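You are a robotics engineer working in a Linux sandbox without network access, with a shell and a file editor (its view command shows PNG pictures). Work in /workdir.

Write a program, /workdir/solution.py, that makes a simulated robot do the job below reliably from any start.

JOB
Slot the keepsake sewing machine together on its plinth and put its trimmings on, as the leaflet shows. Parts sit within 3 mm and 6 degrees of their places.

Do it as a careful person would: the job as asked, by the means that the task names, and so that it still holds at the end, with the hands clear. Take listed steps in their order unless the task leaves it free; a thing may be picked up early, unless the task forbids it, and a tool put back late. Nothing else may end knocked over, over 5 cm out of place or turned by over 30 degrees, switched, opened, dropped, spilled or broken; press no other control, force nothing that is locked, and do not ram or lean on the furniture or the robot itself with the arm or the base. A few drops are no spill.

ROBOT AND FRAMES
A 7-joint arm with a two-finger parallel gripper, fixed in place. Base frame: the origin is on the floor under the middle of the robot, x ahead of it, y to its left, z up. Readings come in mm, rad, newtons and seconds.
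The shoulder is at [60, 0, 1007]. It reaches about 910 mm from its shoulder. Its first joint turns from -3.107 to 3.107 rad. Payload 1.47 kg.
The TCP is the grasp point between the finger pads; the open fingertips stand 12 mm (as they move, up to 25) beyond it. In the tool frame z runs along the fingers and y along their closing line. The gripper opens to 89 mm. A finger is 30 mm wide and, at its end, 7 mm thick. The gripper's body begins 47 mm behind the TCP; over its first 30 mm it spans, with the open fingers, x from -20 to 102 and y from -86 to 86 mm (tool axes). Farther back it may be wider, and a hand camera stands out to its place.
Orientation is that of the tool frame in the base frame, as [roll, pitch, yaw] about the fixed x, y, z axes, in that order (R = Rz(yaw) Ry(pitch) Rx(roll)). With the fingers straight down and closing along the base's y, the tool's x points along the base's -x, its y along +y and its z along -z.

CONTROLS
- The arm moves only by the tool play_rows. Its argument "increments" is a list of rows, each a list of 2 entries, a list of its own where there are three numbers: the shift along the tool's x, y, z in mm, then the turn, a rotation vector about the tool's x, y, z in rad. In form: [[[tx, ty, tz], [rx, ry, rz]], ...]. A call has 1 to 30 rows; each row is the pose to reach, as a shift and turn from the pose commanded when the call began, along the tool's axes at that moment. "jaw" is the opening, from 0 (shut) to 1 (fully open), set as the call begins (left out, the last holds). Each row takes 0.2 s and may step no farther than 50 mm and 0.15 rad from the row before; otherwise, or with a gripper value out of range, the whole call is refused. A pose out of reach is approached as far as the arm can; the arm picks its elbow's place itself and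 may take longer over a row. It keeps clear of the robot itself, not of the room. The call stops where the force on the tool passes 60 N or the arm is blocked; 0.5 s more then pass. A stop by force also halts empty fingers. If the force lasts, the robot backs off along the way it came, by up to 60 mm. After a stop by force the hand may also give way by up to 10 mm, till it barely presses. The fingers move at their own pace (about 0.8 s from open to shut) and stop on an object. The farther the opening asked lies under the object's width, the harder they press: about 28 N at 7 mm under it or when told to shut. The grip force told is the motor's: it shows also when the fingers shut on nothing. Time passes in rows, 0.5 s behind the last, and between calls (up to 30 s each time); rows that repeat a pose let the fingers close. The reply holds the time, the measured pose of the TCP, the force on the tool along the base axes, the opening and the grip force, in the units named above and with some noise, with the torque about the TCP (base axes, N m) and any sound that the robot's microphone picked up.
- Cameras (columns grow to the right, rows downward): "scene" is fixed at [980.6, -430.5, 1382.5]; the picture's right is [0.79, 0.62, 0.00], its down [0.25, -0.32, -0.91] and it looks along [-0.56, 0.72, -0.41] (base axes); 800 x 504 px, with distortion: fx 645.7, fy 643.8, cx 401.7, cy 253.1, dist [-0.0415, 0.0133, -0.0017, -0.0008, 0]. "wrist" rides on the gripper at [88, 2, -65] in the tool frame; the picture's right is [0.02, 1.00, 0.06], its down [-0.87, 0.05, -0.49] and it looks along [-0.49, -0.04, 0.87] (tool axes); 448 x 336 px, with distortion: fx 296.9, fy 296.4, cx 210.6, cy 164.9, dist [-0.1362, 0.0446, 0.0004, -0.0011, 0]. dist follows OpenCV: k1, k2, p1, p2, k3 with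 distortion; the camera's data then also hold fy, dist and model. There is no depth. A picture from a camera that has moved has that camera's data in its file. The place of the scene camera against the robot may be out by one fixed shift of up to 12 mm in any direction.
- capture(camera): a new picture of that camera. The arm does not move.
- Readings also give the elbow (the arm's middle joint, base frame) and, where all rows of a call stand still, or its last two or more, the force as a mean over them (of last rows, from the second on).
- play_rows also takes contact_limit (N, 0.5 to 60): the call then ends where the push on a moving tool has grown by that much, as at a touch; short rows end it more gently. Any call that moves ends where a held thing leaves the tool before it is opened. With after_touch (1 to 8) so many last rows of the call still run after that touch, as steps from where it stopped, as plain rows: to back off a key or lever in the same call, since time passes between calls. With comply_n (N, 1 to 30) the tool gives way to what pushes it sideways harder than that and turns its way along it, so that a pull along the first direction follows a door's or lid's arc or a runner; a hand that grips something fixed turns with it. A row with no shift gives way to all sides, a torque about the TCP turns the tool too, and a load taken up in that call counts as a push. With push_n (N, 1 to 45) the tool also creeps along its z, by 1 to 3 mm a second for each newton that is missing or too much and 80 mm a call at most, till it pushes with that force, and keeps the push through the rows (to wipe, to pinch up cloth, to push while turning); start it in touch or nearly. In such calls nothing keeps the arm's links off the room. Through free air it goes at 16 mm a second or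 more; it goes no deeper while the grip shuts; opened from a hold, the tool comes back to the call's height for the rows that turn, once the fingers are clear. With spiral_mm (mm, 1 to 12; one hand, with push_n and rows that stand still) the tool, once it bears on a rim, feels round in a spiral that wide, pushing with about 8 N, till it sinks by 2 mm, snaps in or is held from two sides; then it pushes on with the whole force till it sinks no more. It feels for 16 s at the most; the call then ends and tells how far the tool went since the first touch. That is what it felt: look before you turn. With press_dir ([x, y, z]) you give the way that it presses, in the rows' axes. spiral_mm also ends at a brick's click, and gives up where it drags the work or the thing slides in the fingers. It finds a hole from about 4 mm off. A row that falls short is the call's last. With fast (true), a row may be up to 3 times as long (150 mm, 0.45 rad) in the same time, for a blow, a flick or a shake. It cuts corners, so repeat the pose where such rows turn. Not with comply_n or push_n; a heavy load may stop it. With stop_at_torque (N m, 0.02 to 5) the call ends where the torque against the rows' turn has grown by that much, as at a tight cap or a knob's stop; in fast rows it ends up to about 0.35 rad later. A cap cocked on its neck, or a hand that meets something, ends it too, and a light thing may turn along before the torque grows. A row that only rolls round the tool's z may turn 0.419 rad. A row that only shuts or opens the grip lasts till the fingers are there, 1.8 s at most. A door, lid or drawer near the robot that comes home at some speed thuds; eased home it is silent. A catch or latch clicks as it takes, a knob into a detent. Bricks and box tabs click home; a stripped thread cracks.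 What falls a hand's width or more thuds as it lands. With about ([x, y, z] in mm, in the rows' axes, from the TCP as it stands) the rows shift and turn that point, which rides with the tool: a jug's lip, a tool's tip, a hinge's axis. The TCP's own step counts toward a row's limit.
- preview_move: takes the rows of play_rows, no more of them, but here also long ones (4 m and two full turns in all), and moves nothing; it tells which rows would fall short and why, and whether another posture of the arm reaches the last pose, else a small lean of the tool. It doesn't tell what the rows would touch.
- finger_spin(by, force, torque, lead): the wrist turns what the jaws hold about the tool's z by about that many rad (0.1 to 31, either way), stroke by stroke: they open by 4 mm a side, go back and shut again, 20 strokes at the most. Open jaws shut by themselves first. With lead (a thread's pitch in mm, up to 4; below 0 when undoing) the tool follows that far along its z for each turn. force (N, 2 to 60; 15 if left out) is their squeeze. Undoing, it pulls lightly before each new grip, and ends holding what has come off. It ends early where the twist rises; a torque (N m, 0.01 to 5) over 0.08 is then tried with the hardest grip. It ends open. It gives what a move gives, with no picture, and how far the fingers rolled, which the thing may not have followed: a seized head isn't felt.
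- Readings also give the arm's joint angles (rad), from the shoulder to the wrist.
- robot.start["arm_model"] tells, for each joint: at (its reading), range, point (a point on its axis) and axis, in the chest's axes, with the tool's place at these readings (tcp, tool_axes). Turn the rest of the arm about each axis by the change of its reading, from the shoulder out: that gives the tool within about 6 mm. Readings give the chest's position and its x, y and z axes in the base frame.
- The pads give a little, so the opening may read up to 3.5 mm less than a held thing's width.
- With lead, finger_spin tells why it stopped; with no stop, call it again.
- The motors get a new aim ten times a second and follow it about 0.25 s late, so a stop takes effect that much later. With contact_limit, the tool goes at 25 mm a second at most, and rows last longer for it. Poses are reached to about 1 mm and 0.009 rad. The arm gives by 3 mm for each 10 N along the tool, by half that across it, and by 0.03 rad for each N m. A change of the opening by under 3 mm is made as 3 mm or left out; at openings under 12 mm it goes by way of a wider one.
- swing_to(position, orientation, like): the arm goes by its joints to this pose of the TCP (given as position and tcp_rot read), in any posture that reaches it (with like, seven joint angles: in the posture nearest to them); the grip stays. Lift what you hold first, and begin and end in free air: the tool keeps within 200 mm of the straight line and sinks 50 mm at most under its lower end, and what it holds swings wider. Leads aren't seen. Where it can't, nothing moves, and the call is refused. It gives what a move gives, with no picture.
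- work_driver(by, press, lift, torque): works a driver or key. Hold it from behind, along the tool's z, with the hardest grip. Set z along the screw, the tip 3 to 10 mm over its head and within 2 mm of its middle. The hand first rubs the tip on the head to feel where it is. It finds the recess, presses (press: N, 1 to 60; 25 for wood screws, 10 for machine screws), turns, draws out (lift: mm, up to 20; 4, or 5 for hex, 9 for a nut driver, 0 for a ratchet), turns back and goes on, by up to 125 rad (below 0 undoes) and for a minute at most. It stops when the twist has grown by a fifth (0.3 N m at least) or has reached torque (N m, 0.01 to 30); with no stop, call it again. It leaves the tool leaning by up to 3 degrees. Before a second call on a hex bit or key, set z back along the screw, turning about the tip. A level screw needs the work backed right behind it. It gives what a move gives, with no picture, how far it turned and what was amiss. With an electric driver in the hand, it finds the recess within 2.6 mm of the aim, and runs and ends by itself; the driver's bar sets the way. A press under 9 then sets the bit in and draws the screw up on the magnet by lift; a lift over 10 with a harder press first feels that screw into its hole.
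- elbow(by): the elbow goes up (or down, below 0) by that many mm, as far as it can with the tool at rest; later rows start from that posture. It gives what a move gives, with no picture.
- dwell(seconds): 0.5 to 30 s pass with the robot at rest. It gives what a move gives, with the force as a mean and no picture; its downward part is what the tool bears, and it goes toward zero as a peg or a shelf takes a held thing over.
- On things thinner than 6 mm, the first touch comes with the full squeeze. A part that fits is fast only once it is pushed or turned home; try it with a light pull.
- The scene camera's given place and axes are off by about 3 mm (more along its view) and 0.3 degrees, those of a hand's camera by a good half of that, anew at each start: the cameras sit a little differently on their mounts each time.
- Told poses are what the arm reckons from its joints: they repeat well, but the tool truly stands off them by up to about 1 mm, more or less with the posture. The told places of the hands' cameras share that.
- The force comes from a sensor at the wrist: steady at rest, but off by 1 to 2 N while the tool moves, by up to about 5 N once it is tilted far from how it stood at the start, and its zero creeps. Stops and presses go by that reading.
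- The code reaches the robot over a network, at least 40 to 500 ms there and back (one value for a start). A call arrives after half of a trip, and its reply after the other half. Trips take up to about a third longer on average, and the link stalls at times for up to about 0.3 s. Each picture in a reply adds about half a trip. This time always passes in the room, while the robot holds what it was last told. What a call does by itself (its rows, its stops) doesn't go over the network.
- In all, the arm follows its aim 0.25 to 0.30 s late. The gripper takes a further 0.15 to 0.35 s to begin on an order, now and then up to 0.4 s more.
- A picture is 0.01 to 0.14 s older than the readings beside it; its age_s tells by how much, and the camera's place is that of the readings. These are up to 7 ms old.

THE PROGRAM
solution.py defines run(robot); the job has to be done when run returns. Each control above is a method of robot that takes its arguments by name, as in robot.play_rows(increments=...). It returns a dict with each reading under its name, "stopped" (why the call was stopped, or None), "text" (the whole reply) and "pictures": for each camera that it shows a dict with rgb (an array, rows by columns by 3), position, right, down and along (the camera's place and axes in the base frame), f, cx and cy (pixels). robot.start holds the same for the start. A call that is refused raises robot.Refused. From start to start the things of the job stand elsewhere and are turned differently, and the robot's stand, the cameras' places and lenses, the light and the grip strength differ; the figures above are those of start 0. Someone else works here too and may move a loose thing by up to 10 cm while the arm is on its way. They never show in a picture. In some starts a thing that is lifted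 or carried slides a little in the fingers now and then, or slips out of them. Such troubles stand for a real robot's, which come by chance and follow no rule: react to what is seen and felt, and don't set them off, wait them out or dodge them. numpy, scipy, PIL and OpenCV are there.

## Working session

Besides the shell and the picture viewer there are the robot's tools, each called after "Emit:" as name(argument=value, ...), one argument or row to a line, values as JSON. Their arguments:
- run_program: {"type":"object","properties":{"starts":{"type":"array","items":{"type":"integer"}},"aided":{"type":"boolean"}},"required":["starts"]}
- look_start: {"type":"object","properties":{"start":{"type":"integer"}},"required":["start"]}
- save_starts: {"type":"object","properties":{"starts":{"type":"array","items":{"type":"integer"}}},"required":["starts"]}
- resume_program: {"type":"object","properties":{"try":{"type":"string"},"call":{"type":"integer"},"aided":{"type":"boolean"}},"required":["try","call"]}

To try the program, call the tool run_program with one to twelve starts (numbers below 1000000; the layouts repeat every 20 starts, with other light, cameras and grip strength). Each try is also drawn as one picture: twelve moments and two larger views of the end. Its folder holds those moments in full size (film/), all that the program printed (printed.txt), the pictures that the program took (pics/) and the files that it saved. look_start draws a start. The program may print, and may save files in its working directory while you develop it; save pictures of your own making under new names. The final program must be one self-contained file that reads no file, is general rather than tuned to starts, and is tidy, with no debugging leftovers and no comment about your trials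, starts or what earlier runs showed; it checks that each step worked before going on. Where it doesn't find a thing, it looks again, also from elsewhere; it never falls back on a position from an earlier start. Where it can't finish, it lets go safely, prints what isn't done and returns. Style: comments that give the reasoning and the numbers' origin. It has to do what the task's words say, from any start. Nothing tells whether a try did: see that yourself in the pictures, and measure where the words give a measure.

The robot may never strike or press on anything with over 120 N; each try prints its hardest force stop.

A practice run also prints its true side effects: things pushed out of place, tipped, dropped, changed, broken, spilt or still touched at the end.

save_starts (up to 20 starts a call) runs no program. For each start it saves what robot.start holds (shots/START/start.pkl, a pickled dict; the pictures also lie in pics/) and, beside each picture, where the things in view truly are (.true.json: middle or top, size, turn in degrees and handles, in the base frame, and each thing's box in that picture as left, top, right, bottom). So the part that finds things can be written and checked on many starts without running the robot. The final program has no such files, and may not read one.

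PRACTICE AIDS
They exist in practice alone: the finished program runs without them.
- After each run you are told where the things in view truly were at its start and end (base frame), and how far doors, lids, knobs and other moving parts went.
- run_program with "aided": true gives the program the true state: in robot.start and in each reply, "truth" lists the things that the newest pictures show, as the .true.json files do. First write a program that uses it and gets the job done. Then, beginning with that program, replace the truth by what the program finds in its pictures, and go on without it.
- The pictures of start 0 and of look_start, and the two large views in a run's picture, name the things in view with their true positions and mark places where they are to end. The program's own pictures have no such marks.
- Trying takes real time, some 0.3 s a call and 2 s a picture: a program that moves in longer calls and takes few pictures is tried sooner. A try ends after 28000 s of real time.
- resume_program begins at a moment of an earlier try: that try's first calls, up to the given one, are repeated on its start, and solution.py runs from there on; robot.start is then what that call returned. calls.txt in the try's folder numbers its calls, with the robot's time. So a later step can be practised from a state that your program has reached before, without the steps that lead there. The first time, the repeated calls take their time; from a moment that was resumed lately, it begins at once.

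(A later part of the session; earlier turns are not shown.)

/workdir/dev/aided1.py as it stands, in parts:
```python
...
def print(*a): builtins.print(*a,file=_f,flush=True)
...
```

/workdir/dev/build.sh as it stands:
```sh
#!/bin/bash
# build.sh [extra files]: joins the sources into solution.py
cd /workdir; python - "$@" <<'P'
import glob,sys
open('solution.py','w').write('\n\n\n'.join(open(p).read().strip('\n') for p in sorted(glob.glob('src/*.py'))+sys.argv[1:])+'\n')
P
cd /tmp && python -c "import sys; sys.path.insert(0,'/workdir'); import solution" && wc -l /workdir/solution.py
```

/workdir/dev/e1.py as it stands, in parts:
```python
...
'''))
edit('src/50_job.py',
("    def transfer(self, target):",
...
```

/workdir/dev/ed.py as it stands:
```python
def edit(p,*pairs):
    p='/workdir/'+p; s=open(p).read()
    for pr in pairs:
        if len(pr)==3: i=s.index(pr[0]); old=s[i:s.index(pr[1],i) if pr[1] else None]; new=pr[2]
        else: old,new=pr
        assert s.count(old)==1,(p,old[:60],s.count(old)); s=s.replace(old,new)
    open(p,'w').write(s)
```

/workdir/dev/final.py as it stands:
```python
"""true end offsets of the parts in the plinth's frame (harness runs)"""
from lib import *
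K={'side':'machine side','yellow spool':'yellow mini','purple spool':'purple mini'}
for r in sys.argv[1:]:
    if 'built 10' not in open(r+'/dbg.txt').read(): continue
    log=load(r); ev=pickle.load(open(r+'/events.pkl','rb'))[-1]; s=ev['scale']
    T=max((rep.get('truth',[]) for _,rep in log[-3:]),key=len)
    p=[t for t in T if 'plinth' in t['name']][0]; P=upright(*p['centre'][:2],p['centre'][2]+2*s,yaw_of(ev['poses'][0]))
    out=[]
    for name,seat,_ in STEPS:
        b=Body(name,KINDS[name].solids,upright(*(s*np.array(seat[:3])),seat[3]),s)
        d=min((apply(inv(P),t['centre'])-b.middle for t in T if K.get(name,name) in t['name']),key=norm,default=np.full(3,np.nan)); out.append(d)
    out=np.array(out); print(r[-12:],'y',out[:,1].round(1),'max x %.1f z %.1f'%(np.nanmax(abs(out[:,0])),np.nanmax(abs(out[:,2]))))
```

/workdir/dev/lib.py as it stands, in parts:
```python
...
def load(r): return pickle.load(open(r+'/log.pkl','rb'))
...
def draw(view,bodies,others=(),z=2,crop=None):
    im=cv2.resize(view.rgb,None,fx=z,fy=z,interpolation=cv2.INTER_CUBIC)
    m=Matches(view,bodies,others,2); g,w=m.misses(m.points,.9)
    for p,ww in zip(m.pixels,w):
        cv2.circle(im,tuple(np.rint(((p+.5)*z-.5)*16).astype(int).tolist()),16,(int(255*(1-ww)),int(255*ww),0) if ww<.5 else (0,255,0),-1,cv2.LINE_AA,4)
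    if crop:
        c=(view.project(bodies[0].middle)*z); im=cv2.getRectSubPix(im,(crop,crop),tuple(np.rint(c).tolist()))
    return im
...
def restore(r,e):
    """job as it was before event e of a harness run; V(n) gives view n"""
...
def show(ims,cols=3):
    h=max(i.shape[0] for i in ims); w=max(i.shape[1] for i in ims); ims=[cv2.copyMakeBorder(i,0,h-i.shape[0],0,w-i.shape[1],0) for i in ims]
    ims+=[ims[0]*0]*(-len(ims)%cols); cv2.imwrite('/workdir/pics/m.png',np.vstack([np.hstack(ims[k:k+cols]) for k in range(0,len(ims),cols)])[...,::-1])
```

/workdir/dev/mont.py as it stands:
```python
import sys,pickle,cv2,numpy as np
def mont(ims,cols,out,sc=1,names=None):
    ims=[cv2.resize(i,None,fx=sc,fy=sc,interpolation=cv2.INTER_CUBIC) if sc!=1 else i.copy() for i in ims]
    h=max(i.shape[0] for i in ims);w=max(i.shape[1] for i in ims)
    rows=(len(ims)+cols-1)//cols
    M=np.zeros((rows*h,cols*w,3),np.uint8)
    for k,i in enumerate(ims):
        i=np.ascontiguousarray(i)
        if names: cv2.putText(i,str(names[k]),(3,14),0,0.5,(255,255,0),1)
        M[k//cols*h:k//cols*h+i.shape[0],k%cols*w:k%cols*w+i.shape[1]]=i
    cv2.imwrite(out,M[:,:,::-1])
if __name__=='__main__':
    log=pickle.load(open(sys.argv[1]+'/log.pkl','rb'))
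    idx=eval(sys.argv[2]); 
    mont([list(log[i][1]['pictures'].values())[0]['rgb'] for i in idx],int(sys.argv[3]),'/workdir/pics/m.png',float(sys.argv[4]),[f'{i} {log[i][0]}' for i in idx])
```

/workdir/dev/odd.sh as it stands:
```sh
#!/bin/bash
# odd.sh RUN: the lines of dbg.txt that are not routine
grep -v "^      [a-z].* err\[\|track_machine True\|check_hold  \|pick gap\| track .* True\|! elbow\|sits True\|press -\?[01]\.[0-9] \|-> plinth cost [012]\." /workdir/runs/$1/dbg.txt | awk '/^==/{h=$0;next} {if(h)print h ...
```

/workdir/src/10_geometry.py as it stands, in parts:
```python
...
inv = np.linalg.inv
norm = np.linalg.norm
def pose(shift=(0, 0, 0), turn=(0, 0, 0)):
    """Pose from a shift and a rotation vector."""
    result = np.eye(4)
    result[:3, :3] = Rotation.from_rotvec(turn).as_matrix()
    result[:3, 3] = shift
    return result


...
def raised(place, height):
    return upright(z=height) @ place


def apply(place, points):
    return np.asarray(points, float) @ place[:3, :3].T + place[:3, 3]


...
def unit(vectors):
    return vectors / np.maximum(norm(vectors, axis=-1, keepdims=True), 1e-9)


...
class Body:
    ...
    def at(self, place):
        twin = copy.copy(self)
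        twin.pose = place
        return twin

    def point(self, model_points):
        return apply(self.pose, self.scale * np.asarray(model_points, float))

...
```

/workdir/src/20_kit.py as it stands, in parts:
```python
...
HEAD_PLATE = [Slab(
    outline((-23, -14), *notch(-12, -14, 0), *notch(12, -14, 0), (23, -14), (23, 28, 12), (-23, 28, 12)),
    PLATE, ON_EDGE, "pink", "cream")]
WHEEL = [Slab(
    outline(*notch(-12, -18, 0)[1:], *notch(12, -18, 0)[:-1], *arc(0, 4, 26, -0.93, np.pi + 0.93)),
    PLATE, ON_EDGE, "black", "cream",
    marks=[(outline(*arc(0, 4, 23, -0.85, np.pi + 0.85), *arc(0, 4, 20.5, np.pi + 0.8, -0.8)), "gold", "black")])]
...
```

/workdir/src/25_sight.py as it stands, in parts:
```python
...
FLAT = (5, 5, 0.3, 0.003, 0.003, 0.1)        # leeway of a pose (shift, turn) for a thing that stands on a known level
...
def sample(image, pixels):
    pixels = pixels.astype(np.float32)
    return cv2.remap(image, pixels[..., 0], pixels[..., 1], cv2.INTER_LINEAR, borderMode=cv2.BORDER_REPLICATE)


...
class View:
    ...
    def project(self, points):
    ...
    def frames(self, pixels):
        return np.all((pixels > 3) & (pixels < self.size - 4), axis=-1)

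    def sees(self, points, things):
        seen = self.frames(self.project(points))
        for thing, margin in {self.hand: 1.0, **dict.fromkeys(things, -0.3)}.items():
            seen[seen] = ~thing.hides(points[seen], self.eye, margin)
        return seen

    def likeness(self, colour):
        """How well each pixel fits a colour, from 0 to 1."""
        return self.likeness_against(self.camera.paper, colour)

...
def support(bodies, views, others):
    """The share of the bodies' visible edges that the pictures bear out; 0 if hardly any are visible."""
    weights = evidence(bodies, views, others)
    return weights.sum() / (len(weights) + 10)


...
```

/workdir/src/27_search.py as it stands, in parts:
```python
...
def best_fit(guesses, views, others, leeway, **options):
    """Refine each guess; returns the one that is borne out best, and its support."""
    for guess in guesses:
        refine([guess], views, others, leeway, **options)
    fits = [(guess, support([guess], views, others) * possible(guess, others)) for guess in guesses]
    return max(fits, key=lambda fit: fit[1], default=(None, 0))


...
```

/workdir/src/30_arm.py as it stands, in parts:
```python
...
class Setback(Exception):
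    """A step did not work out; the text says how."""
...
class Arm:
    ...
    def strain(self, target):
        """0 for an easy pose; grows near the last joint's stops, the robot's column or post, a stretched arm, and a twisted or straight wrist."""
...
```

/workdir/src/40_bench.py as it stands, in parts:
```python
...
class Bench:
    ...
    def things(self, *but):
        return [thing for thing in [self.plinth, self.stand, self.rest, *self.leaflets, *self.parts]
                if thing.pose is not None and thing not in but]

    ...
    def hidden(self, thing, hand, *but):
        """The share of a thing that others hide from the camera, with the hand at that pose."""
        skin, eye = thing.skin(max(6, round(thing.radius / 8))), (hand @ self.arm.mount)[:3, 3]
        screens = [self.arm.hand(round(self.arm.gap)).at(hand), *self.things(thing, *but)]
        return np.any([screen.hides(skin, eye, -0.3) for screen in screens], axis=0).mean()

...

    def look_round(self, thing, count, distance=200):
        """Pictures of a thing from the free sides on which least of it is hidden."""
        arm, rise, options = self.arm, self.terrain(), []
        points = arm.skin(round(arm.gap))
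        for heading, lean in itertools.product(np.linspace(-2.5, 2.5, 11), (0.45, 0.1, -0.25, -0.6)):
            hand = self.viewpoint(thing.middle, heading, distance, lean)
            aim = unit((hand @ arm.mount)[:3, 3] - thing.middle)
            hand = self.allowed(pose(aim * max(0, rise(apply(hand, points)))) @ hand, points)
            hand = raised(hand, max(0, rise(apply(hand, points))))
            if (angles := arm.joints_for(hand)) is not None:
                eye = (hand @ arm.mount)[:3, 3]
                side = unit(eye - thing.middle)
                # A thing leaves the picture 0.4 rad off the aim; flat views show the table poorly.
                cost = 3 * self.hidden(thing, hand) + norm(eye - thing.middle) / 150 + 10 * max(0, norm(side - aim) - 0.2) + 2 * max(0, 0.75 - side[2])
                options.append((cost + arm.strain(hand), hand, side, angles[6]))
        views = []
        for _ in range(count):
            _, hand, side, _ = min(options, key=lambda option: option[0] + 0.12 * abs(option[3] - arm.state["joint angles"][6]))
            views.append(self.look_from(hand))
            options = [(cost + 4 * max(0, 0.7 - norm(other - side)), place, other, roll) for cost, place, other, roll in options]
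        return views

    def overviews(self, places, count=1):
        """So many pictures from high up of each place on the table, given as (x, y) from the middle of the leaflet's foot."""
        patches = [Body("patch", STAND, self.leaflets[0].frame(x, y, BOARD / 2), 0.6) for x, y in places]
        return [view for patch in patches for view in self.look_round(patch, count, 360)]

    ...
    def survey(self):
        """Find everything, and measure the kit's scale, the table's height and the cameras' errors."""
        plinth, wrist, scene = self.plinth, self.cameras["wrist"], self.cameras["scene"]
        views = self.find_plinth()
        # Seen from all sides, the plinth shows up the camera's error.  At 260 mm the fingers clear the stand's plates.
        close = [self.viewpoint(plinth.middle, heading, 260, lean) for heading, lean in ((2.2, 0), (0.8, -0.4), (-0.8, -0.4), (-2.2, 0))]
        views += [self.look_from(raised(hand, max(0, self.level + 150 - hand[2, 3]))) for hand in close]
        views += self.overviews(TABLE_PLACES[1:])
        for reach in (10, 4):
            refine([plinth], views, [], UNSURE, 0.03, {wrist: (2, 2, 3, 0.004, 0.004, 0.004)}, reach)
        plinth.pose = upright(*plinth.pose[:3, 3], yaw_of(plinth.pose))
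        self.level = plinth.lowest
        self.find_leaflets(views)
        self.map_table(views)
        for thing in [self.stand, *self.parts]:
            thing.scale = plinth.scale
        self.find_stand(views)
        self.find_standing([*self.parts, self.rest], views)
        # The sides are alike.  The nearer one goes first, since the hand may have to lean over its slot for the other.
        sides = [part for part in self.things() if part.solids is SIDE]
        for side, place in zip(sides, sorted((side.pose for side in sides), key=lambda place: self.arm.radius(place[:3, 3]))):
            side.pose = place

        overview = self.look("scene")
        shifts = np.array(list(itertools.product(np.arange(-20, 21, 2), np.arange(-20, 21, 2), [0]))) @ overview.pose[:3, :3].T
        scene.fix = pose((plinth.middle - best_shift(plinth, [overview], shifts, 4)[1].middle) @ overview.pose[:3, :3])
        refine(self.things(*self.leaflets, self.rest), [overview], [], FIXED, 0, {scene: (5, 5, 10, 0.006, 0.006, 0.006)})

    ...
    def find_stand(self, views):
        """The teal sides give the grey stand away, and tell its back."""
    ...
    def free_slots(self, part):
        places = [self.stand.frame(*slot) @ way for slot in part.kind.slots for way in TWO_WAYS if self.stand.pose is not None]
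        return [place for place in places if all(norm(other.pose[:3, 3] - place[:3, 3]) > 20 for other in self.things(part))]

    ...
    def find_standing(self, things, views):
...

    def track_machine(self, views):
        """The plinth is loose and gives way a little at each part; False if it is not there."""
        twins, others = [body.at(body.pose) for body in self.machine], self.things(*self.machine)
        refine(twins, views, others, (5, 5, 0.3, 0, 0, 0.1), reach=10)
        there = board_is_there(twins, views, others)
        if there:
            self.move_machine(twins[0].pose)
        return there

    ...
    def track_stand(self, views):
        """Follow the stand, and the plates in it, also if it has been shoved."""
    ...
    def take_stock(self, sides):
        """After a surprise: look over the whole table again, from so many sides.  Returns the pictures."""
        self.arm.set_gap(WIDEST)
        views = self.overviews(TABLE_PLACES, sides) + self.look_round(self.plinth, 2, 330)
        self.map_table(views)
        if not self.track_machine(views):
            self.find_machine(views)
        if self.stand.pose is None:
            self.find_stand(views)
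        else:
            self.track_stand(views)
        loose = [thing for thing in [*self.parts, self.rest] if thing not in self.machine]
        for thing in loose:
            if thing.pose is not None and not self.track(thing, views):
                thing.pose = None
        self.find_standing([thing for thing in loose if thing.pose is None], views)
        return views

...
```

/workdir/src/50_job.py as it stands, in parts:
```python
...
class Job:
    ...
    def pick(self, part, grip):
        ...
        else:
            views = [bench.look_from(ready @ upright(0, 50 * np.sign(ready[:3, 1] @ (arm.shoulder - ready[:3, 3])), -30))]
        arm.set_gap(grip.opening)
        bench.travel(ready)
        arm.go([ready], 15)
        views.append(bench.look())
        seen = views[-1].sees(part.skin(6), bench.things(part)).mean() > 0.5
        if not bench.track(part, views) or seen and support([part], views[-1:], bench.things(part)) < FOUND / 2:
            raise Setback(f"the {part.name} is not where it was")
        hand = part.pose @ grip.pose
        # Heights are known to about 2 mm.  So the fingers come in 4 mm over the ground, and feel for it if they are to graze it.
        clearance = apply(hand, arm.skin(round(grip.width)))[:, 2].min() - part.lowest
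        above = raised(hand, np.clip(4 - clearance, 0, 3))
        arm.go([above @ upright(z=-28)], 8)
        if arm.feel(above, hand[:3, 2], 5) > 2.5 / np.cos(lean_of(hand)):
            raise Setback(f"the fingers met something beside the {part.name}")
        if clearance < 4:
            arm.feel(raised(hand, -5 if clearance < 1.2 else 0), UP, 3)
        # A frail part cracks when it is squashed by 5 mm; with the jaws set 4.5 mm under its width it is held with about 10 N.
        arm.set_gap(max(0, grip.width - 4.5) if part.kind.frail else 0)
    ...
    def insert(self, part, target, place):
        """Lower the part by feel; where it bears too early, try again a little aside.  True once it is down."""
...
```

```bash
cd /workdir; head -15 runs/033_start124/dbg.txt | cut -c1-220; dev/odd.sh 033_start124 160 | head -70
```

```text
  [e0 p12] survey level 731.2 scale 0.936 [0.57, 0.52, 0.89, 0.49, 0.43, 0.37, 0.32, 0.3, 0.62, 0.56, 0.5, 0.53, 0.48, 0.58, 0.32] err[1.3 1.  0. ] t0/0 
      plinth err[ 1.2  0.2 -0.7] t0/0 
      parts stand err[ 0.8  1.3 -0.3] t0/0 
      rest err[ 1.8  0.5 -0.5] t0/0 
      side err[ 0.5  1.2 -0.8] t0/0 
      side err[ 0.1  0.6 -0.7] t0/0 
      head plate err[80.7 -8.8 -0.4] t0/0 
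      hand wheel err[-79.7  10.8  -0.7] t0/0 
      spool deck err[ 1.3  0.1 -0.5] t0/0 
      yellow spool err[ 1.3  0.1 -0.5] t0/0 
      purple spool err[ 0.8  0.3 -0.5] t0/0 
      thimble err[ 1.3  0.8 -1. ] t0/0 
      pincushion err[0.7 0.7 0. ] t0/0 
      heart sign err[ 0.2  0.7 -1. ] t0/0 (166s)
== side t=52 real=167 [ 0.5  0.7 -0.1  1.1  0.1  1.3  2.4]
  [e0 p12] survey level 731.2 scale 0.936 [0.57, 0.52, 0.89, 0.49, 0.43, 0.37, 0.32, 0.3, 0.62, 0.56, 0.5, 0.53, 0.48, 0.58, 0.32] err[1.3 1.  0. ] t0/0 
== side t=52 real=167 [ 0.5  0.7 -0.1  1.1  0.1  1.3  2.4]
     press 8.6 (8.6, [0, 0, 0]) (8.6, [0, 0, 0])
== head plate t=190 real=338 [ 1.   0.3 -0.1  1.9  0.   0.9  1.7]
     feel 5 short 1.2 [-0.1, 0.6, 0.5]
     TRUTH moved hand wheel [ 219. -102.  117.] tilt 0
     TRUTH moved hand wheel [  1.  -1. -18.] tilt 0
     press 11.6 (11.6, [-1, 0, 1]) (11.7, [0, 0, 1])
     press -3.1 (-3.0, [0, 0, 1])
     TRUTH moved hand wheel [  0.   2. -37.] tilt 0
  [e30 p40] sits False 0.38 [  0.5   0.7   8.    0.8  -0.1 179.8] err[ 300.9 -110.8   65.4] t0/0
  [e32 p42] sits False 0.32 [  1.6   1.1   5.2  -3.   -2.9 179.8] err[ 300.9 -110.8   65.4] t0/0
  SETBACK the head plate does not sit right
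  [e34 p48] take_stock lost: head plate (26s)
  [e46 p51] identify head plate [419. 371. 747.] 0.16 [0.13, 0.14, 0.13, 0.09] err[ 300.1 -111.2   64.7] t0/0 (28s)
  [e47 p54] identify head plate [521. 456. 760.] 0.18 [0.16, 0.22, 0.21, 0.18] err[ 302.1 -109.9   64.3] t0/0 (30s)
  [e48 p57] identify head plate [ 23. 540. 784.] 0.20 [0.14, 0.16, 0.15, 0.19] err[-190.7  115.1   -5. ] t167/0 (43s)
  [e49 p60] identify head plate [-46. 570. 748.] 0.15 [0.09, 0.17, 0.17, 0.17] err[-210.3  109.9  -11.3] t97/0 (42s)
     ! swing_to [] None z=1025
  [e50 p63] identify head plate [ 62. 669. 741.] 0.13 [0.18, 0.14, 0.06, 0.07] err[-177.9  106.9    3.9] t160/0 (25s)
  [e51 p66] identify head plate [-37. 687. 741.] 0.21 [0.19, 0.17, 0.09, 0.08] err[-244.1  188.8   -3.5] t4/0 (32s)
  SETBACK the head plate is nowhere to be seen
  [e55 p76] track hand wheel False 0.21 err[-299.   110.   -65.8] t0/0
  [e52 p76] take_stock lost: hand wheel (50s)
  [e64 p79] identify head plate [118. 483. 747.] 0.57 [0.51, 0.47, 0.07, 0.57] err[-0.1  0.9  0.3] t0/0
  [e63 p79] hunt head plate err[-0.1  0.9  0.3] t0/0 (19s)
  SETBACK the hand was held up
     feel 4 short 165.7 [-1.0, 0.1, 2.1]
  [e70 p89] take_stock lost: head plate hand wheel (25s)
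  [e81 p92] identify head plate [421. 373. 747.] 0.55 [0.25, 0.55, 0.55, 0.36] err[1.1 0.7 0.3] t90/90 (15s)
  [e80 p92] hunt head plate err[ 1.1  0.7 -0.3] t90/90 (28s)
  SETBACK the hand was held up
     feel 4 short 162.3 [-1.1, -0.4, 3.9]
     ! play_rows ['heard: thud, thud, thud, thud'] None z=915
     TRUTH moved silver thimble [ 226.  296. -742.] tilt 90
     ! play_rows ["out of reach, approached as far as the arm can: row 2 (row 2: the arm would meet the robot's body; short by 7.0 mm and 0.175 rad)"] None z=99
  SETBACK the arm fell short
     ! swing_to [] None z=1044
  [e93 p102] track thimble False 0.04 err[-224.5 -295.   740.2] t0/90
  [e87 p102] take_stock lost: head plate hand wheel thimble (39s)
  [e98 p105] identify head plate [422. 375. 747.] 0.59 [0.11, 0.36, 0.36, 0.59] err[ 1.2  0.8 -0.6] t179/180
  [e97 p105] hunt head plate err[ 1.2  0.8 -1.2] t180/180 (16s)
  [e99 p105] transfer head plate -> plinth None
  [e100 p105] transfer head plate -> parts stand None
  [e101 p105] transfer head plate -> table cost 7.6 w43 open53 lean 0.63 room 3.2
  [e107 p114] identify head plate [494. 249. 747.] 0.68 [0.09, 0.68, 0.68, 0.32] err[ 1.4  0.8 -0. ] t90/90
  [e106 p114] hunt head plate err[ 1.4  0.8 -1. ] t90/90 (11s)
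  [e108 p114] transfer head plate -> plinth cost 7.6 w43 open53 lean 0.63 room 1.7
     feel 5 short 1.3 [-0.4, 0.4, -0.2]
     feel 3 short 6.3 [-0.7, 0.3, 0.7]
  [e111 p118] check_hold SLID [0.51, 0.52] [-2.4  0.1  0.9  0.4] err[-0.3  0.8 -4.4] t0/0
     press 15.5 (17.1, [0, 0, 0]) (16.5, [-1, 0, 1]) (15.7, [-1, 0, 0]) (15.5, [-1, 1, 1])
     press 15.3 (15.3, [-1, 0, 1]) (15.3, [0, 0, 0])
  [e117 p124] check_hold SLID [0.1, 0.26] [ 3.2  0.1  0.3 11.2] err[ -1.2   2.2 -24.7] t11/3
     feel 5.0 short 21.4 [-0.8, 0.1, 1.0]
     feel 5.0 short 21.5 [-0.5, 0.0, 1.3]
     press 17.5 (17.4, [-1, 0, 1]) (17.5, [0, 0, 1])
     press 17.3 (17.3, [0, 0, 1]) (17.3, [0, 1, 1])
     feel 5.0 short 21.1 [-1.1, -0.1, 1.0]
     feel 5.0 short 21.1 [-0.6, 0.2, 0.6]
     press 17.1 (17.1, [-1, 0, 1]) (17.1, [-1, 0, 1])
     press 17.4 (17.3, [-1, 0, 0]) (17.4, [0, 0, 1])
     press 16.9 (17.0, [-1, 0, 1]) (16.9, [-1, 0, 1])
     press 9.9 (16.9, [-1, 1, 0]) (10.0, [-1, 0, 0]) (9.9, [0, 0, 0])
  SETBACK the head plate has slipped out
  [e130 p142] take_stock lost: head plate hand wheel thimble (28s)
  [e140 p145] identify head plate [419. 371. 747.] 0.69 [0.16, 0.69, 0.69, 0.3] err[1.2 0.8 0.2] t90/90
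  [e139 p145] hunt head plate err[ 1.2  0.8 -1.2] t90/90 (19s)
  [e141 p145] transfer head plate -> plinth None
  [e142 p145] transfer head plate -> parts stand None
```

View /workdir/runs/033_start124/film.png

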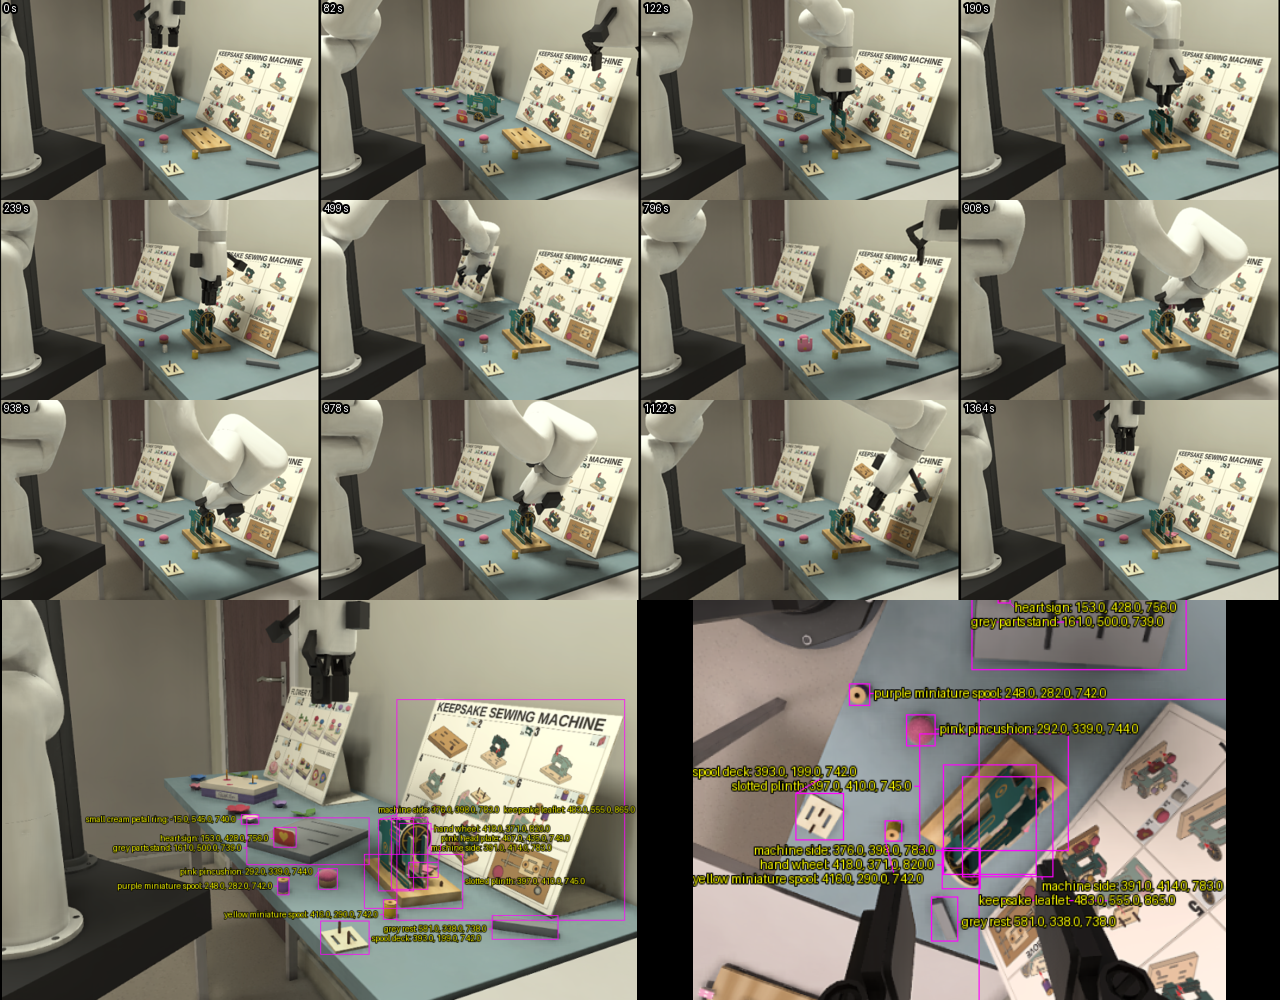

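```bash
cd /workdir/dev && cat > swap.py <<'E'
from lib import *
for r in sys.argv[1:]:
    r=os.path.basename(r)
    job,b,V,ev,log=restore(r,1); views=[V(n) for n in range(1,ev['n'])]
    h,w=b.parts[2:4]
    if h.pose is None or w.pose is None: print(r,'missing'); continue
    T=[t for _,x in log for t in x.get('truth',[]) if 'head plate' in t['name']][0]['centre']
    h.pose=w.pose=None; out=[]
    for vs in (views[:-1],views[-1:]):
        for p,sg in ((h,1),(w,-1)):
            sl=sorted(b.free_slots(p),key=lambda q:sg*norm(q[:3,3]-T))
            out+=[best_fit([p.at(q)],vs,b.things(),FLAT)[1] for q in (sl[0],sl[-1])]
    print(r,'wrist head %.2f/%.2f wheel %.2f/%.2f  scene head %.2f/%.2f wheel %.2f/%.2f'%tuple(out),flush=True)
    if '124' in r:
        h.pose=sl[-1]; show([draw(v,[h],b.things(h),3,330) for v in views if v.frames(v.project(h.middle))],4)
E
(python3 swap.py ../runs/033_* & python3 swap.py ../runs/032_*; wait) | sort
```

```text
032_start120 wrist head 0.50/0.22 wheel 0.41/0.15  scene head 0.62/0.06 wheel 0.42/0.13
032_start122 wrist head 0.47/0.30 wheel 0.46/0.35  scene head 0.32/0.26 wheel 0.38/0.25
032_start125 wrist head 0.52/0.28 wheel 0.47/0.32  scene head 0.60/0.14 wheel 0.32/0.13
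032_start136 wrist head 0.38/0.18 wheel 0.38/0.22  scene head 0.54/0.05 wheel 0.52/0.11
032_start137 wrist head 0.55/0.23 wheel 0.44/0.22  scene head 0.30/0.18 wheel 0.38/0.24
032_start139 wrist head 0.45/0.25 wheel 0.38/0.33  scene head 0.39/0.17 wheel 0.30/0.17
032_start146 wrist head 0.45/0.22 wheel 0.38/0.21  scene head 0.59/0.24 wheel 0.38/0.30
032_start148 wrist head 0.50/0.20 wheel 0.44/0.14  scene head 0.42/0.04 wheel 0.32/0.15
033_start123 wrist head 0.49/0.25 wheel 0.48/0.30  scene head 0.27/0.35 wheel 0.41/0.26
033_start124 wrist head 0.31/0.32 wheel 0.37/0.29  scene head 0.51/0.04 wheel 0.31/0.09
033_start127 wrist head 0.53/0.26 wheel 0.46/0.29  scene head 0.30/0.21 wheel 0.32/0.27
033_start129 wrist head 0.50/0.32 wheel 0.56/0.36  scene head 0.49/0.03 wheel 0.32/0.14
033_start130 wrist head 0.51/0.24 wheel 0.46/0.27  scene head 0.46/0.18 wheel 0.40/0.24
033_start131 wrist head 0.48/0.24 wheel 0.46/0.38  scene head 0.43/0.14 wheel 0.25/0.14
033_start142 wrist head 0.51/0.24 wheel 0.46/0.36  scene head 0.27/0.35 wheel 0.35/0.29
033_start166 wrist head 0.49/0.33 wheel 0.51/0.23  scene head 0.43/0.05 wheel 0.36/0.10
```

View /workdir/pics/m.png

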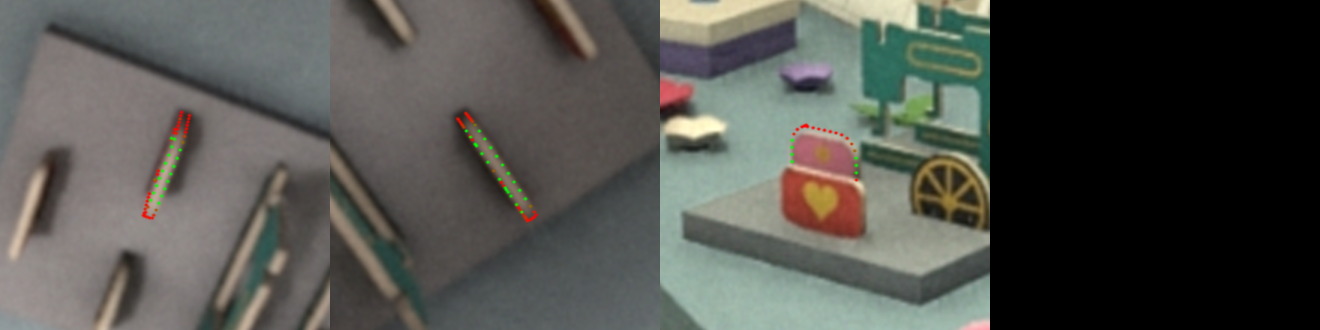

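```bash
cd /workdir/dev && cat > swap2.py <<'E'
from lib import *
for r in sys.argv[1:]:
    r=os.path.basename(r); evs=pickle.load(open('/workdir/runs/'+r+'/events.pkl','rb')); out=[]
    for k in (2,3):
        es=[e+1 for e,ev in enumerate(evs) if ev['tag']=='pick' and ev['args'][0]==k and evs[e+1]['tag']=='track']
        if not es: continue
        job,b,V,ev,log=restore(r,es[0]); views=[V(n) for n in ev['args'][1]]
        p,q=b.parts[k],b.parts[5-k]; o=b.things(p,q)
        f,s=best_fit([p.at(p.pose)],views,o,FLAT); g,s2=best_fit([q.at(raised(p.pose,(4 if k==2 else -4)*p.scale))],views,o,FLAT)
        h=f if k==2 else g; pk=[]
        for v in views:
            sd=np.sign(apply(inv(h.pose),v.eye)[1]); pts=h.point([(x,2.05*sd,z) for x in range(-16,17,4) for z in range(2,24,3)]); pts=pts[v.sees(pts,o)]
            pk.append('%.2f(%.2f)'%(sample(v.likeness('pink'),v.project(pts)[None]).mean() if len(pts) else -1,abs(unit(v.eye-h.middle)@h.pose[:3,1])))
        out.append('%s %.2f/%.2f %s'%(p.name,s,s2,' '.join(pk)))
    print(r,*out,flush=True)
E
(python3 swap2.py ../runs/033_* ../runs/026_* & python3 swap2.py ../runs/032_* ../runs/018_*; wait) 2>&1 | sort
```

```text
018_start80 head plate 0.65/0.42 0.84(0.25) 0.11(0.01) hand wheel 0.55/0.36 0.03(0.24) 0.06(0.01)
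018_start81 head plate 0.64/0.43 0.61(0.26) 0.07(0.01) hand wheel 0.48/0.33 0.05(0.25) 0.08(0.01)
018_start83 head plate 0.60/0.39 0.66(0.24) 0.07(0.02) hand wheel 0.52/0.35 0.02(0.26) 0.04(0.02)
018_start84 head plate 0.65/0.41 0.85(0.26) 0.21(0.03) hand wheel 0.54/0.35 0.03(0.25) 0.05(0.02)
018_start85 head plate 0.53/0.36 0.65(0.24) 0.13(0.03)
018_start86 head plate 0.62/0.36 0.77(0.26) 0.31(0.03) hand wheel 0.55/0.31 0.05(0.26) 0.05(0.03)
018_start88 head plate 0.67/0.40 0.83(0.24) 0.11(0.01) hand wheel 0.46/0.23 0.06(0.26) 0.12(0.03)
018_start89 head plate 0.67/0.44 0.84(0.26) 0.09(0.00) hand wheel 0.55/0.36 0.03(0.25) 0.05(0.01)
018_start90 head plate 0.59/0.38 0.85(0.27) 0.24(0.03) hand wheel 0.38/0.21 0.02(0.26) 0.04(0.02)
018_start96 head plate 0.56/0.36 0.78(0.23) 0.18(0.02) hand wheel 0.52/0.35 0.04(0.23) 0.06(0.02)
018_start97 head plate 0.55/0.35 0.82(0.23) 0.12(0.02) hand wheel 0.48/0.35 0.03(0.25) 0.05(0.02)
018_start98 head plate 0.56/0.32 0.69(0.22) 0.52(0.04) hand wheel 0.50/0.29 0.06(0.20) 0.09(0.06)
026_start114 head plate 0.65/0.40 0.80(0.27) 0.17(0.02) hand wheel 0.54/0.40 0.05(0.25) 0.06(0.01)
026_start115 head plate 0.65/0.42 0.70(0.24) 0.08(0.01) hand wheel 0.59/0.42 0.03(0.24) 0.05(0.01)
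026_start116 head plate 0.59/0.34 0.81(0.24) 0.08(0.02) hand wheel 0.52/0.34 0.03(0.23) 0.04(0.01)
026_start117 head plate 0.58/0.39 0.53(0.23) 0.05(0.00) hand wheel 0.46/0.31 0.05(0.25) 0.05(0.01)
026_start118 head plate 0.64/0.37 0.85(0.23) 0.27(0.03) hand wheel 0.57/0.35 0.04(0.22) 0.06(0.03)
026_start119 head plate 0.59/0.38 0.62(0.27) 0.08(0.01) hand wheel 0.40/0.20 0.05(0.27) 0.06(0.02)
026_start126 head plate 0.67/0.40 0.82(0.26) 0.06(0.01) hand wheel 0.57/0.42 0.03(0.24) 0.04(0.00)
026_start128 head plate 0.64/0.40 0.77(0.25) 0.10(0.00) hand wheel 0.47/0.31 0.06(0.23) 0.09(0.00)
032_start120 head plate 0.61/0.41 0.64(0.25) 0.05(0.00) hand wheel 0.53/0.36 0.02(0.23) 0.04(0.01)
032_start122 head plate 0.01/0.01 0.03(0.24) 0.03(0.01)
032_start125 head plate 0.63/0.40 0.78(0.27) 0.18(0.02) hand wheel 0.50/0.33 0.07(0.26) 0.09(0.02)
032_start136 head plate 0.37/0.25 0.56(0.23) 0.25(0.02) hand wheel 0.52/0.38 0.04(0.22) 0.05(0.02)
032_start137 head plate 0.63/0.39 0.58(0.26) 0.18(0.02) hand wheel 0.52/0.33 0.07(0.23) 0.08(0.01)
032_start139 head plate 0.49/0.31 0.85(0.29) 0.17(0.04) hand wheel 0.48/0.27 0.03(0.20) 0.05(0.06)
032_start146 head plate 0.58/0.41 0.83(0.26) 0.10(0.02) hand wheel 0.48/0.30 0.05(0.23) 0.05(0.01)
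032_start148 head plate 0.58/0.38 0.71(0.27) 0.19(0.03) hand wheel 0.52/0.28 0.03(0.23) 0.04(0.02)
033_start123 head plate 0.66/0.40 0.83(0.24) 0.08(0.02) hand wheel 0.55/0.38 0.04(0.25) 0.04(0.02)
033_start124 head plate 0.30/0.49 0.03(0.24) 0.05(0.01)
033_start127 head plate 0.63/0.42 0.69(0.23) 0.11(0.02) hand wheel 0.57/0.40 0.03(0.26) 0.04(0.02)
033_start129 head plate 0.63/0.44 0.81(0.26) 0.09(0.01) hand wheel 0.42/0.26 0.02(0.25) 0.04(0.01)
033_start130 head plate 0.54/0.29 0.83(0.28) 0.33(0.04) hand wheel 0.50/0.30 0.03(0.26) 0.04(0.03)
033_start131 head plate 0.60/0.37 0.71(0.24) 0.10(0.01) hand wheel 0.53/0.40 0.05(0.25) 0.06(0.01)
033_start142 head plate 0.61/0.40 0.48(0.25) 0.07(0.00) hand wheel 0.53/0.35 0.04(0.23) 0.09(0.00)
033_start166 head plate 0.63/0.40 0.58(0.24) 0.05(0.00) hand wheel 0.57/0.41 0.03(0.23) 0.04(0.01)
```

```bash
cd /workdir && python3 - <<'E'
import sys; sys.path.insert(0,'/workdir/dev')
from ed import edit
edit('src/40_bench.py',("""    def look_round(self, thing, count, distance=200):
        \"\"\"Pictures of a thing from the free sides on which least of it is hidden.\"\"\"
""","""    def look_round(self, thing, count, distance=200):
        \"\"\"Pictures of a thing from the free sides on which least of it is hidden.\"\"\"
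"""),("""                options.append((cost + arm.strain(hand), hand, side, angles[6]))
""","""                if thing is self.stand:       # its plates show their faces to the front
                    cost += 5 * max(0, 0.55 + side @ thing.pose[:3, 1])
                options.append((cost + arm.strain(hand), hand, side, angles[6]))
"""),("""        self.find_stand(views)
        self.find_standing([*self.parts, self.rest], views)
""","""        self.find_stand(views)
        views += self.look_at_stand()
        self.find_standing([*self.parts, self.rest], views)
"""),("""    def overviews(self, places""","""    def look_at_stand(self):
        return [] if self.stand.pose is None else self.look_round(self.stand, 1, 300)

    def overviews(self, places"""),("""            self.track_stand(views)
        loose = [""","""            self.track_stand(views)
        views += self.look_at_stand()
        loose = ["""),("""    def track_machine(self, views):""","""    def is_the_wheel(self, plate, views):
        \"\"\"Edge on and from afar, the wheel may have passed for the head plate; from close by, the right outline wins by 0.12 or more.\"\"\"
        wheel = next(part for part in self.parts if part.solids is WHEEL)
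        guess, others = wheel.at(raised(plate.pose, plate.lowest - wheel.at(plate.pose).lowest)), self.things(plate, wheel)
        found, share = best_fit([guess], views, others, FLAT)
        mistaken = wheel not in self.machine and share > support([plate], views, others) + 0.05
        if mistaken:
            wheel.pose = found.pose
        return mistaken

    def track_machine(self, views):"""))
edit('src/50_job.py',("""            raise Setback(f"the {part.name} is not where it was")
""","""            raise Setback(f"the {part.name} is not where it was")
        if part.solids is HEAD_PLATE and bench.is_the_wheel(part, views):
            raise Setback("the hand wheel was taken for the head plate")
"""))
E
sed -n '/e63 p79/,/e93 /p' runs/033_start124/dbg.txt | cut -c1-150 | grep -v " track .* True"; grep -n "" runs/033_start124/calls.txt | sed -n '1,3p' | cut -c1-250
```

```text
  [e63 p79] hunt head plate err[-0.1  0.9  0.3] t0/0 (19s)
  [e65 p79] transfer head plate -> plinth cost 0.6 w4 open14 lean 0.00 room 4.0
  [e66 p81] pick gap 3.6 (16s)
  [e68 p83] check_hold  [0.49, 0.5] [ 0.2 -0.1 -0.  -0.4] err[ 0.1 -0.3  0.5] t0/0
  [e69 p83] track_machine True 0.57 [-0.4 -0.3  0.5  0. ] err[ 0.5  0.8 -0.5] t0/0
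  SETBACK the hand was held up
     feel 4 short 165.7 [-1.0, 0.1, 2.1]
  [e71 p89] track_machine True 0.38 [ 0.5  0.4 -0.3 -0. ] err[ 1.   1.2 -0.9] t0/0
  [e70 p89] take_stock lost: head plate hand wheel (25s)
  [e81 p92] identify head plate [421. 373. 747.] 0.55 [0.25, 0.55, 0.55, 0.36] err[1.1 0.7 0.3] t90/90 (15s)
  [e80 p92] hunt head plate err[ 1.1  0.7 -0.3] t90/90 (28s)
  [e82 p92] transfer head plate -> plinth cost 2.5 w4 open14 lean 0.63 room 3.4 (9s)
     ! elbow ['out of reach, approached as far as the arm can: row 1'] None z=797
  [e83 p94] pick gap 3.6 (31s)
     ! elbow ['out of reach, approached as far as the arm can: row 1'] None z=904
  [e85 p96] check_hold  [0.45, 0.46] [-0.2  0.  -0.9 -1. ] err[ 0.9  0.6 -0.7] t0/0
  [e86 p96] track_machine True 0.52 [-0.   0.1 -0.   0.1] err[ 0.9  1.3 -0.9] t0/0
  SETBACK the hand was held up
     feel 4 short 162.3 [-1.1, -0.4, 3.9]
     ! play_rows ['heard: thud, thud, thud, thud'] None z=915
     TRUTH moved silver thimble [ 226.  296. -742.] tilt 90
     ! play_rows ["out of reach, approached as far as the arm can: row 2 (row 2: the arm would meet the robot's body; short by 7.0 mm and 0.175 rad)"]
  SETBACK the arm fell short
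     ! swing_to [] None z=1044
  [e88 p102] track_machine True 0.36 [ 0.2 -0.5 -0.3 -0. ] err[ 1.1  0.7 -1.1] t0/0
  [e93 p102] track thimble False 0.04 err[-224.5 -295.   740.2] t0/90
1:1 3.0 s play_rows
2:2 4.1 s dwell
3:3 4.2 s capture
```

```bash
cd /workdir && for s in 142 123 127 129 130 131 166; do echo "#### $s"; dev/odd.sh 033_start$s 130 | grep -v "survey level\|feel [35] short [12]\."; done; cd dev; python3 final.py ../runs/033_* 2>&1 | cut -c1-200 | head -30
```

```text
#### 142
== side t=70 real=185 [ 0.6  0.8 -0.3  0.9  0.3  1.4  2.3]
  [e4 p16] check_hold SLID [0.39, 0.41] [1.4 0.2 3.4 1.2] err[-0.3 -0.6 -0.8] t1/1
== heart sign t=593 real=882 [ 0.7  0.2  0.3  2.3 -0.3  0.5 -2.2]
     press 4.6 (10.3, [-1, 1, 1]) (4.6, [-1, 0, 2]) (4.6, [-2, 0, 2])
  [e89 p92] check_hold SLID [0.47, 0.67] [ 1.1 -0.1 -1.6  3.3] err[-0.3 -1.6  0.4] t4/5
     press 5.5 (10.2, [-1, 1, 1]) (5.5, [-1, 1, 2]) (5.5, [-1, 0, 2])
     TRUTH moved hand wheel [-1. -3.  0.] tilt 0
     press 6.8 (9.0, [-1, 1, 1]) (6.8, [-1, 0, 3]) (6.8, [-1, 0, 2])
     TRUTH moved slotted plinth [-1. -3.  0.] tilt 0
     TRUTH moved pink head plate [-2. -2.  0.] tilt 0
     TRUTH moved spool deck [-2. -2.  0.] tilt 0
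     TRUTH moved yellow miniature spool [-3. -2.  0.] tilt 0
     TRUTH moved purple miniature spool [-2. -3.  0.] tilt 0
     TRUTH moved pink pincushion [-2. -2.  0.] tilt 0
     TRUTH moved silver thimble [-2. -3.  0.] tilt 0
  [e93 p96] check_hold SLID [0.32, 0.64] [ 1.5  0.  -1.5  9.4] err[-0.8 -1.4  0.2] t10/10
     press 8.6 (10.2, [-1, 1, 1]) (9.8, [-1, 1, 1]) (8.7, [-1, 1, 1]) (8.6, [-1, 2, 1])
     TRUTH moved hand wheel [-2. -2.  0.] tilt 0
  [e95 p98] check_hold SLID [0.41, 0.58] [ 0.7  0.1 -0.9  5.1] err[ 0.1 -1.2 -0. ] t5/7
     ! swing_to [] None z=900
END t=782 real=1161 built 10
#### 123
== hand wheel t=217 real=381 [ 0.8  0.4  0.2  1.8 -0.1  1.   0.2]
== thimble t=378 real=600 [ 0.5  0.3  0.3  1.8 -0.1  1.  -1.2]
== heart sign t=490 real=779 [ 0.5  0.4  0.5  2.  -0.3  0.8 -2.2]
     press 8.7 (9.0, [0, 0, 0]) (8.7, [0, 0, 0])
  [e89 p92] check_hold SLID [0.47, 0.67] [ 1.4 -0.  -0.8  3.6] err[-0.2 -0.2 -0.2] t3/4
END t=606 real=934 built 10
#### 127
== side t=150 real=239 [ 0.8  0.7 -0.3  1.3  0.2  1.2  1.5]
     TRUTH moved slotted plinth [-2. -2.  0.] tilt 0
== head plate t=207 real=319 [ 0.9  0.6 -0.3  1.4  0.2  1.1  1.4]
== hand wheel t=258 real=400 [ 0.7  0.6  0.1  1.3 -0.   1.2  0.1]
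== thimble t=462 real=673 [ 0.5  0.6  0.2  1.3 -0.1  1.2 -1.3]
  [e71 p76] sits False 0.39 [ -0.    0.5   0.5  -2.3  -5.6 164.7] err[ 0.5  0.1 -0.7] t0/0
== pincushion t=550 real=779 [ 0.7  0.5 -0.2  1.6  0.2  1.   1.3]
== heart sign t=612 real=854 [ 0.4  0.5  0.5  1.8 -0.5  0.7 -2.4]
END t=739 real=1005 built 10
#### 129
== purple spool t=317 real=527 [ 1.3  0.2  0.1  2.  -0.   0.9  2.7]
  [e58 p64] check_hold SLID [0.15, 0.48] [ 0.   0.1 -2.3  0. ] err[ 0.6  0.5 -1.7] t0/0
== thimble t=360 real=593 [ 1.2  0.1  0.2  2.1 -0.   0.9 -2.7]
  [e67 p72] check_hold SLID [0.1, 0.43] [ 0.  -0.1 -2.2  0. ] err[ 0.5  0.  -1.8] t0/0
== pincushion t=414 real=686 [ 1.3  0.2  0.2  2.2 -0.1  0.7 -1. ]
  SETBACK the fingers missed the pincushion
  [e76 p84] take_stock lost: (28s)
  [e82 p87] identify pincushion [246. 366. 747.] 0.63 [0.0, 0.63, 0.63, 0.23] err[ 0.2 -0.2  0.5] t1/0
  [e81 p87] hunt pincushion err[ 0.2 -0.2 -0.7] t0/0 (14s)
== heart sign t=539 real=825 [ 1.2  0.6  0.3  1.7 -0.4  1.  -1. ]
END t=630 real=945 built 10
#### 130
== yellow spool t=280 real=447 [ 0.9  0.3 -0.4  1.8  0.1  1.   2.5]
     ! swing_to [] None z=1037
== thimble t=367 real=561 [ 0.6  0.3 -0.1  1.8  0.   1.  -2.4]
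  [e71 p76] sits False 0.4 [  0.2  -1.1   1.8  -3.5  -5.3 179.8] err[-0.2  2.3 -0.7] t0/0
== heart sign t=478 real=710 [-0.   0.3  0.7  2.2 -0.3  0.7 -2.7]
  [e112 p98] sits False 0.47 [ 0.5 -0.1 -3.4  1.1 -0.1 -0.1] err[0.2 1.  0.8] t0/0
END t=602 real=868 built 10
#### 131
== spool deck t=292 real=481 [ 0.4  0.2  0.5  2.  -0.1  1.   0.2]
     press 2.6 (2.9, [1, 1, 0]) (2.6, [0, 1, 0])
     press 5.4 (5.4, [0, 0, 0]) (5.4, [0, 1, 0])
== heart sign t=576 real=879 [ 0.2  0.6  0.4  1.6 -0.   1.2 -2.5]
END t=709 real=1052 built 10
#### 166
== side t=111 real=183 [ 1.1  0.9 -0.6  1.   0.6  1.3  1.4]
  [e10 p20] transfer side -> plinth cost 3.3 w33 open43 lean 0.63 room 4.0
== thimble t=329 real=491 [ 1.1  0.8 -0.4  1.1  0.3  1.3  1.6]
== heart sign t=426 real=616 [ 0.7  0.7  0.4  1.6 -0.4  0.8 -2.4]
END t=524 real=762 built 10
033_start123 y [ 0.2 -0.2 -0.3 -0.9 -0.2  0.7 -0.5 -0.4 -0.8 -1.1] max x 0.9 z 0.7
033_start127 y [-0.  -0.5  0.4 -0.1 -0.5  0.   0.3 -0.5 -0.1 -0.3] max x 1.3 z 1.0
033_start129 y [-0.4 -0.2  0.   0.  -0.3 -0.4 -0.2 -0.5 -0.  -0.2] max x 0.7 z 0.4
033_start130 y [ 0.1  0.6 -0.5  0.1  0.2  0.1 -0.1 -0.1 -0.6 -0.2] max x 1.0 z 0.5
033_start131 y [-0.   0.2 -0.4 -0.2  0.7 -0.6 -0.1  0.   0.  -0.3] max x 0.5 z 0.9
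033_start142 y [ 0.5  0.6  0.6  0.3  0.6  1.4  0.4 -0.2  1.2  0.2] max x 0.9 z 1.0
033_start166 y [ 0.5  0.3 -0.1  0.2  0.3  0.7  0.5  0.2 -0.3  0.1] max x 0.8 z 1.2
```

```bash
cd /workdir && dev/build.sh dev/harness.py
```

```text
2024 /workdir/solution.py
```

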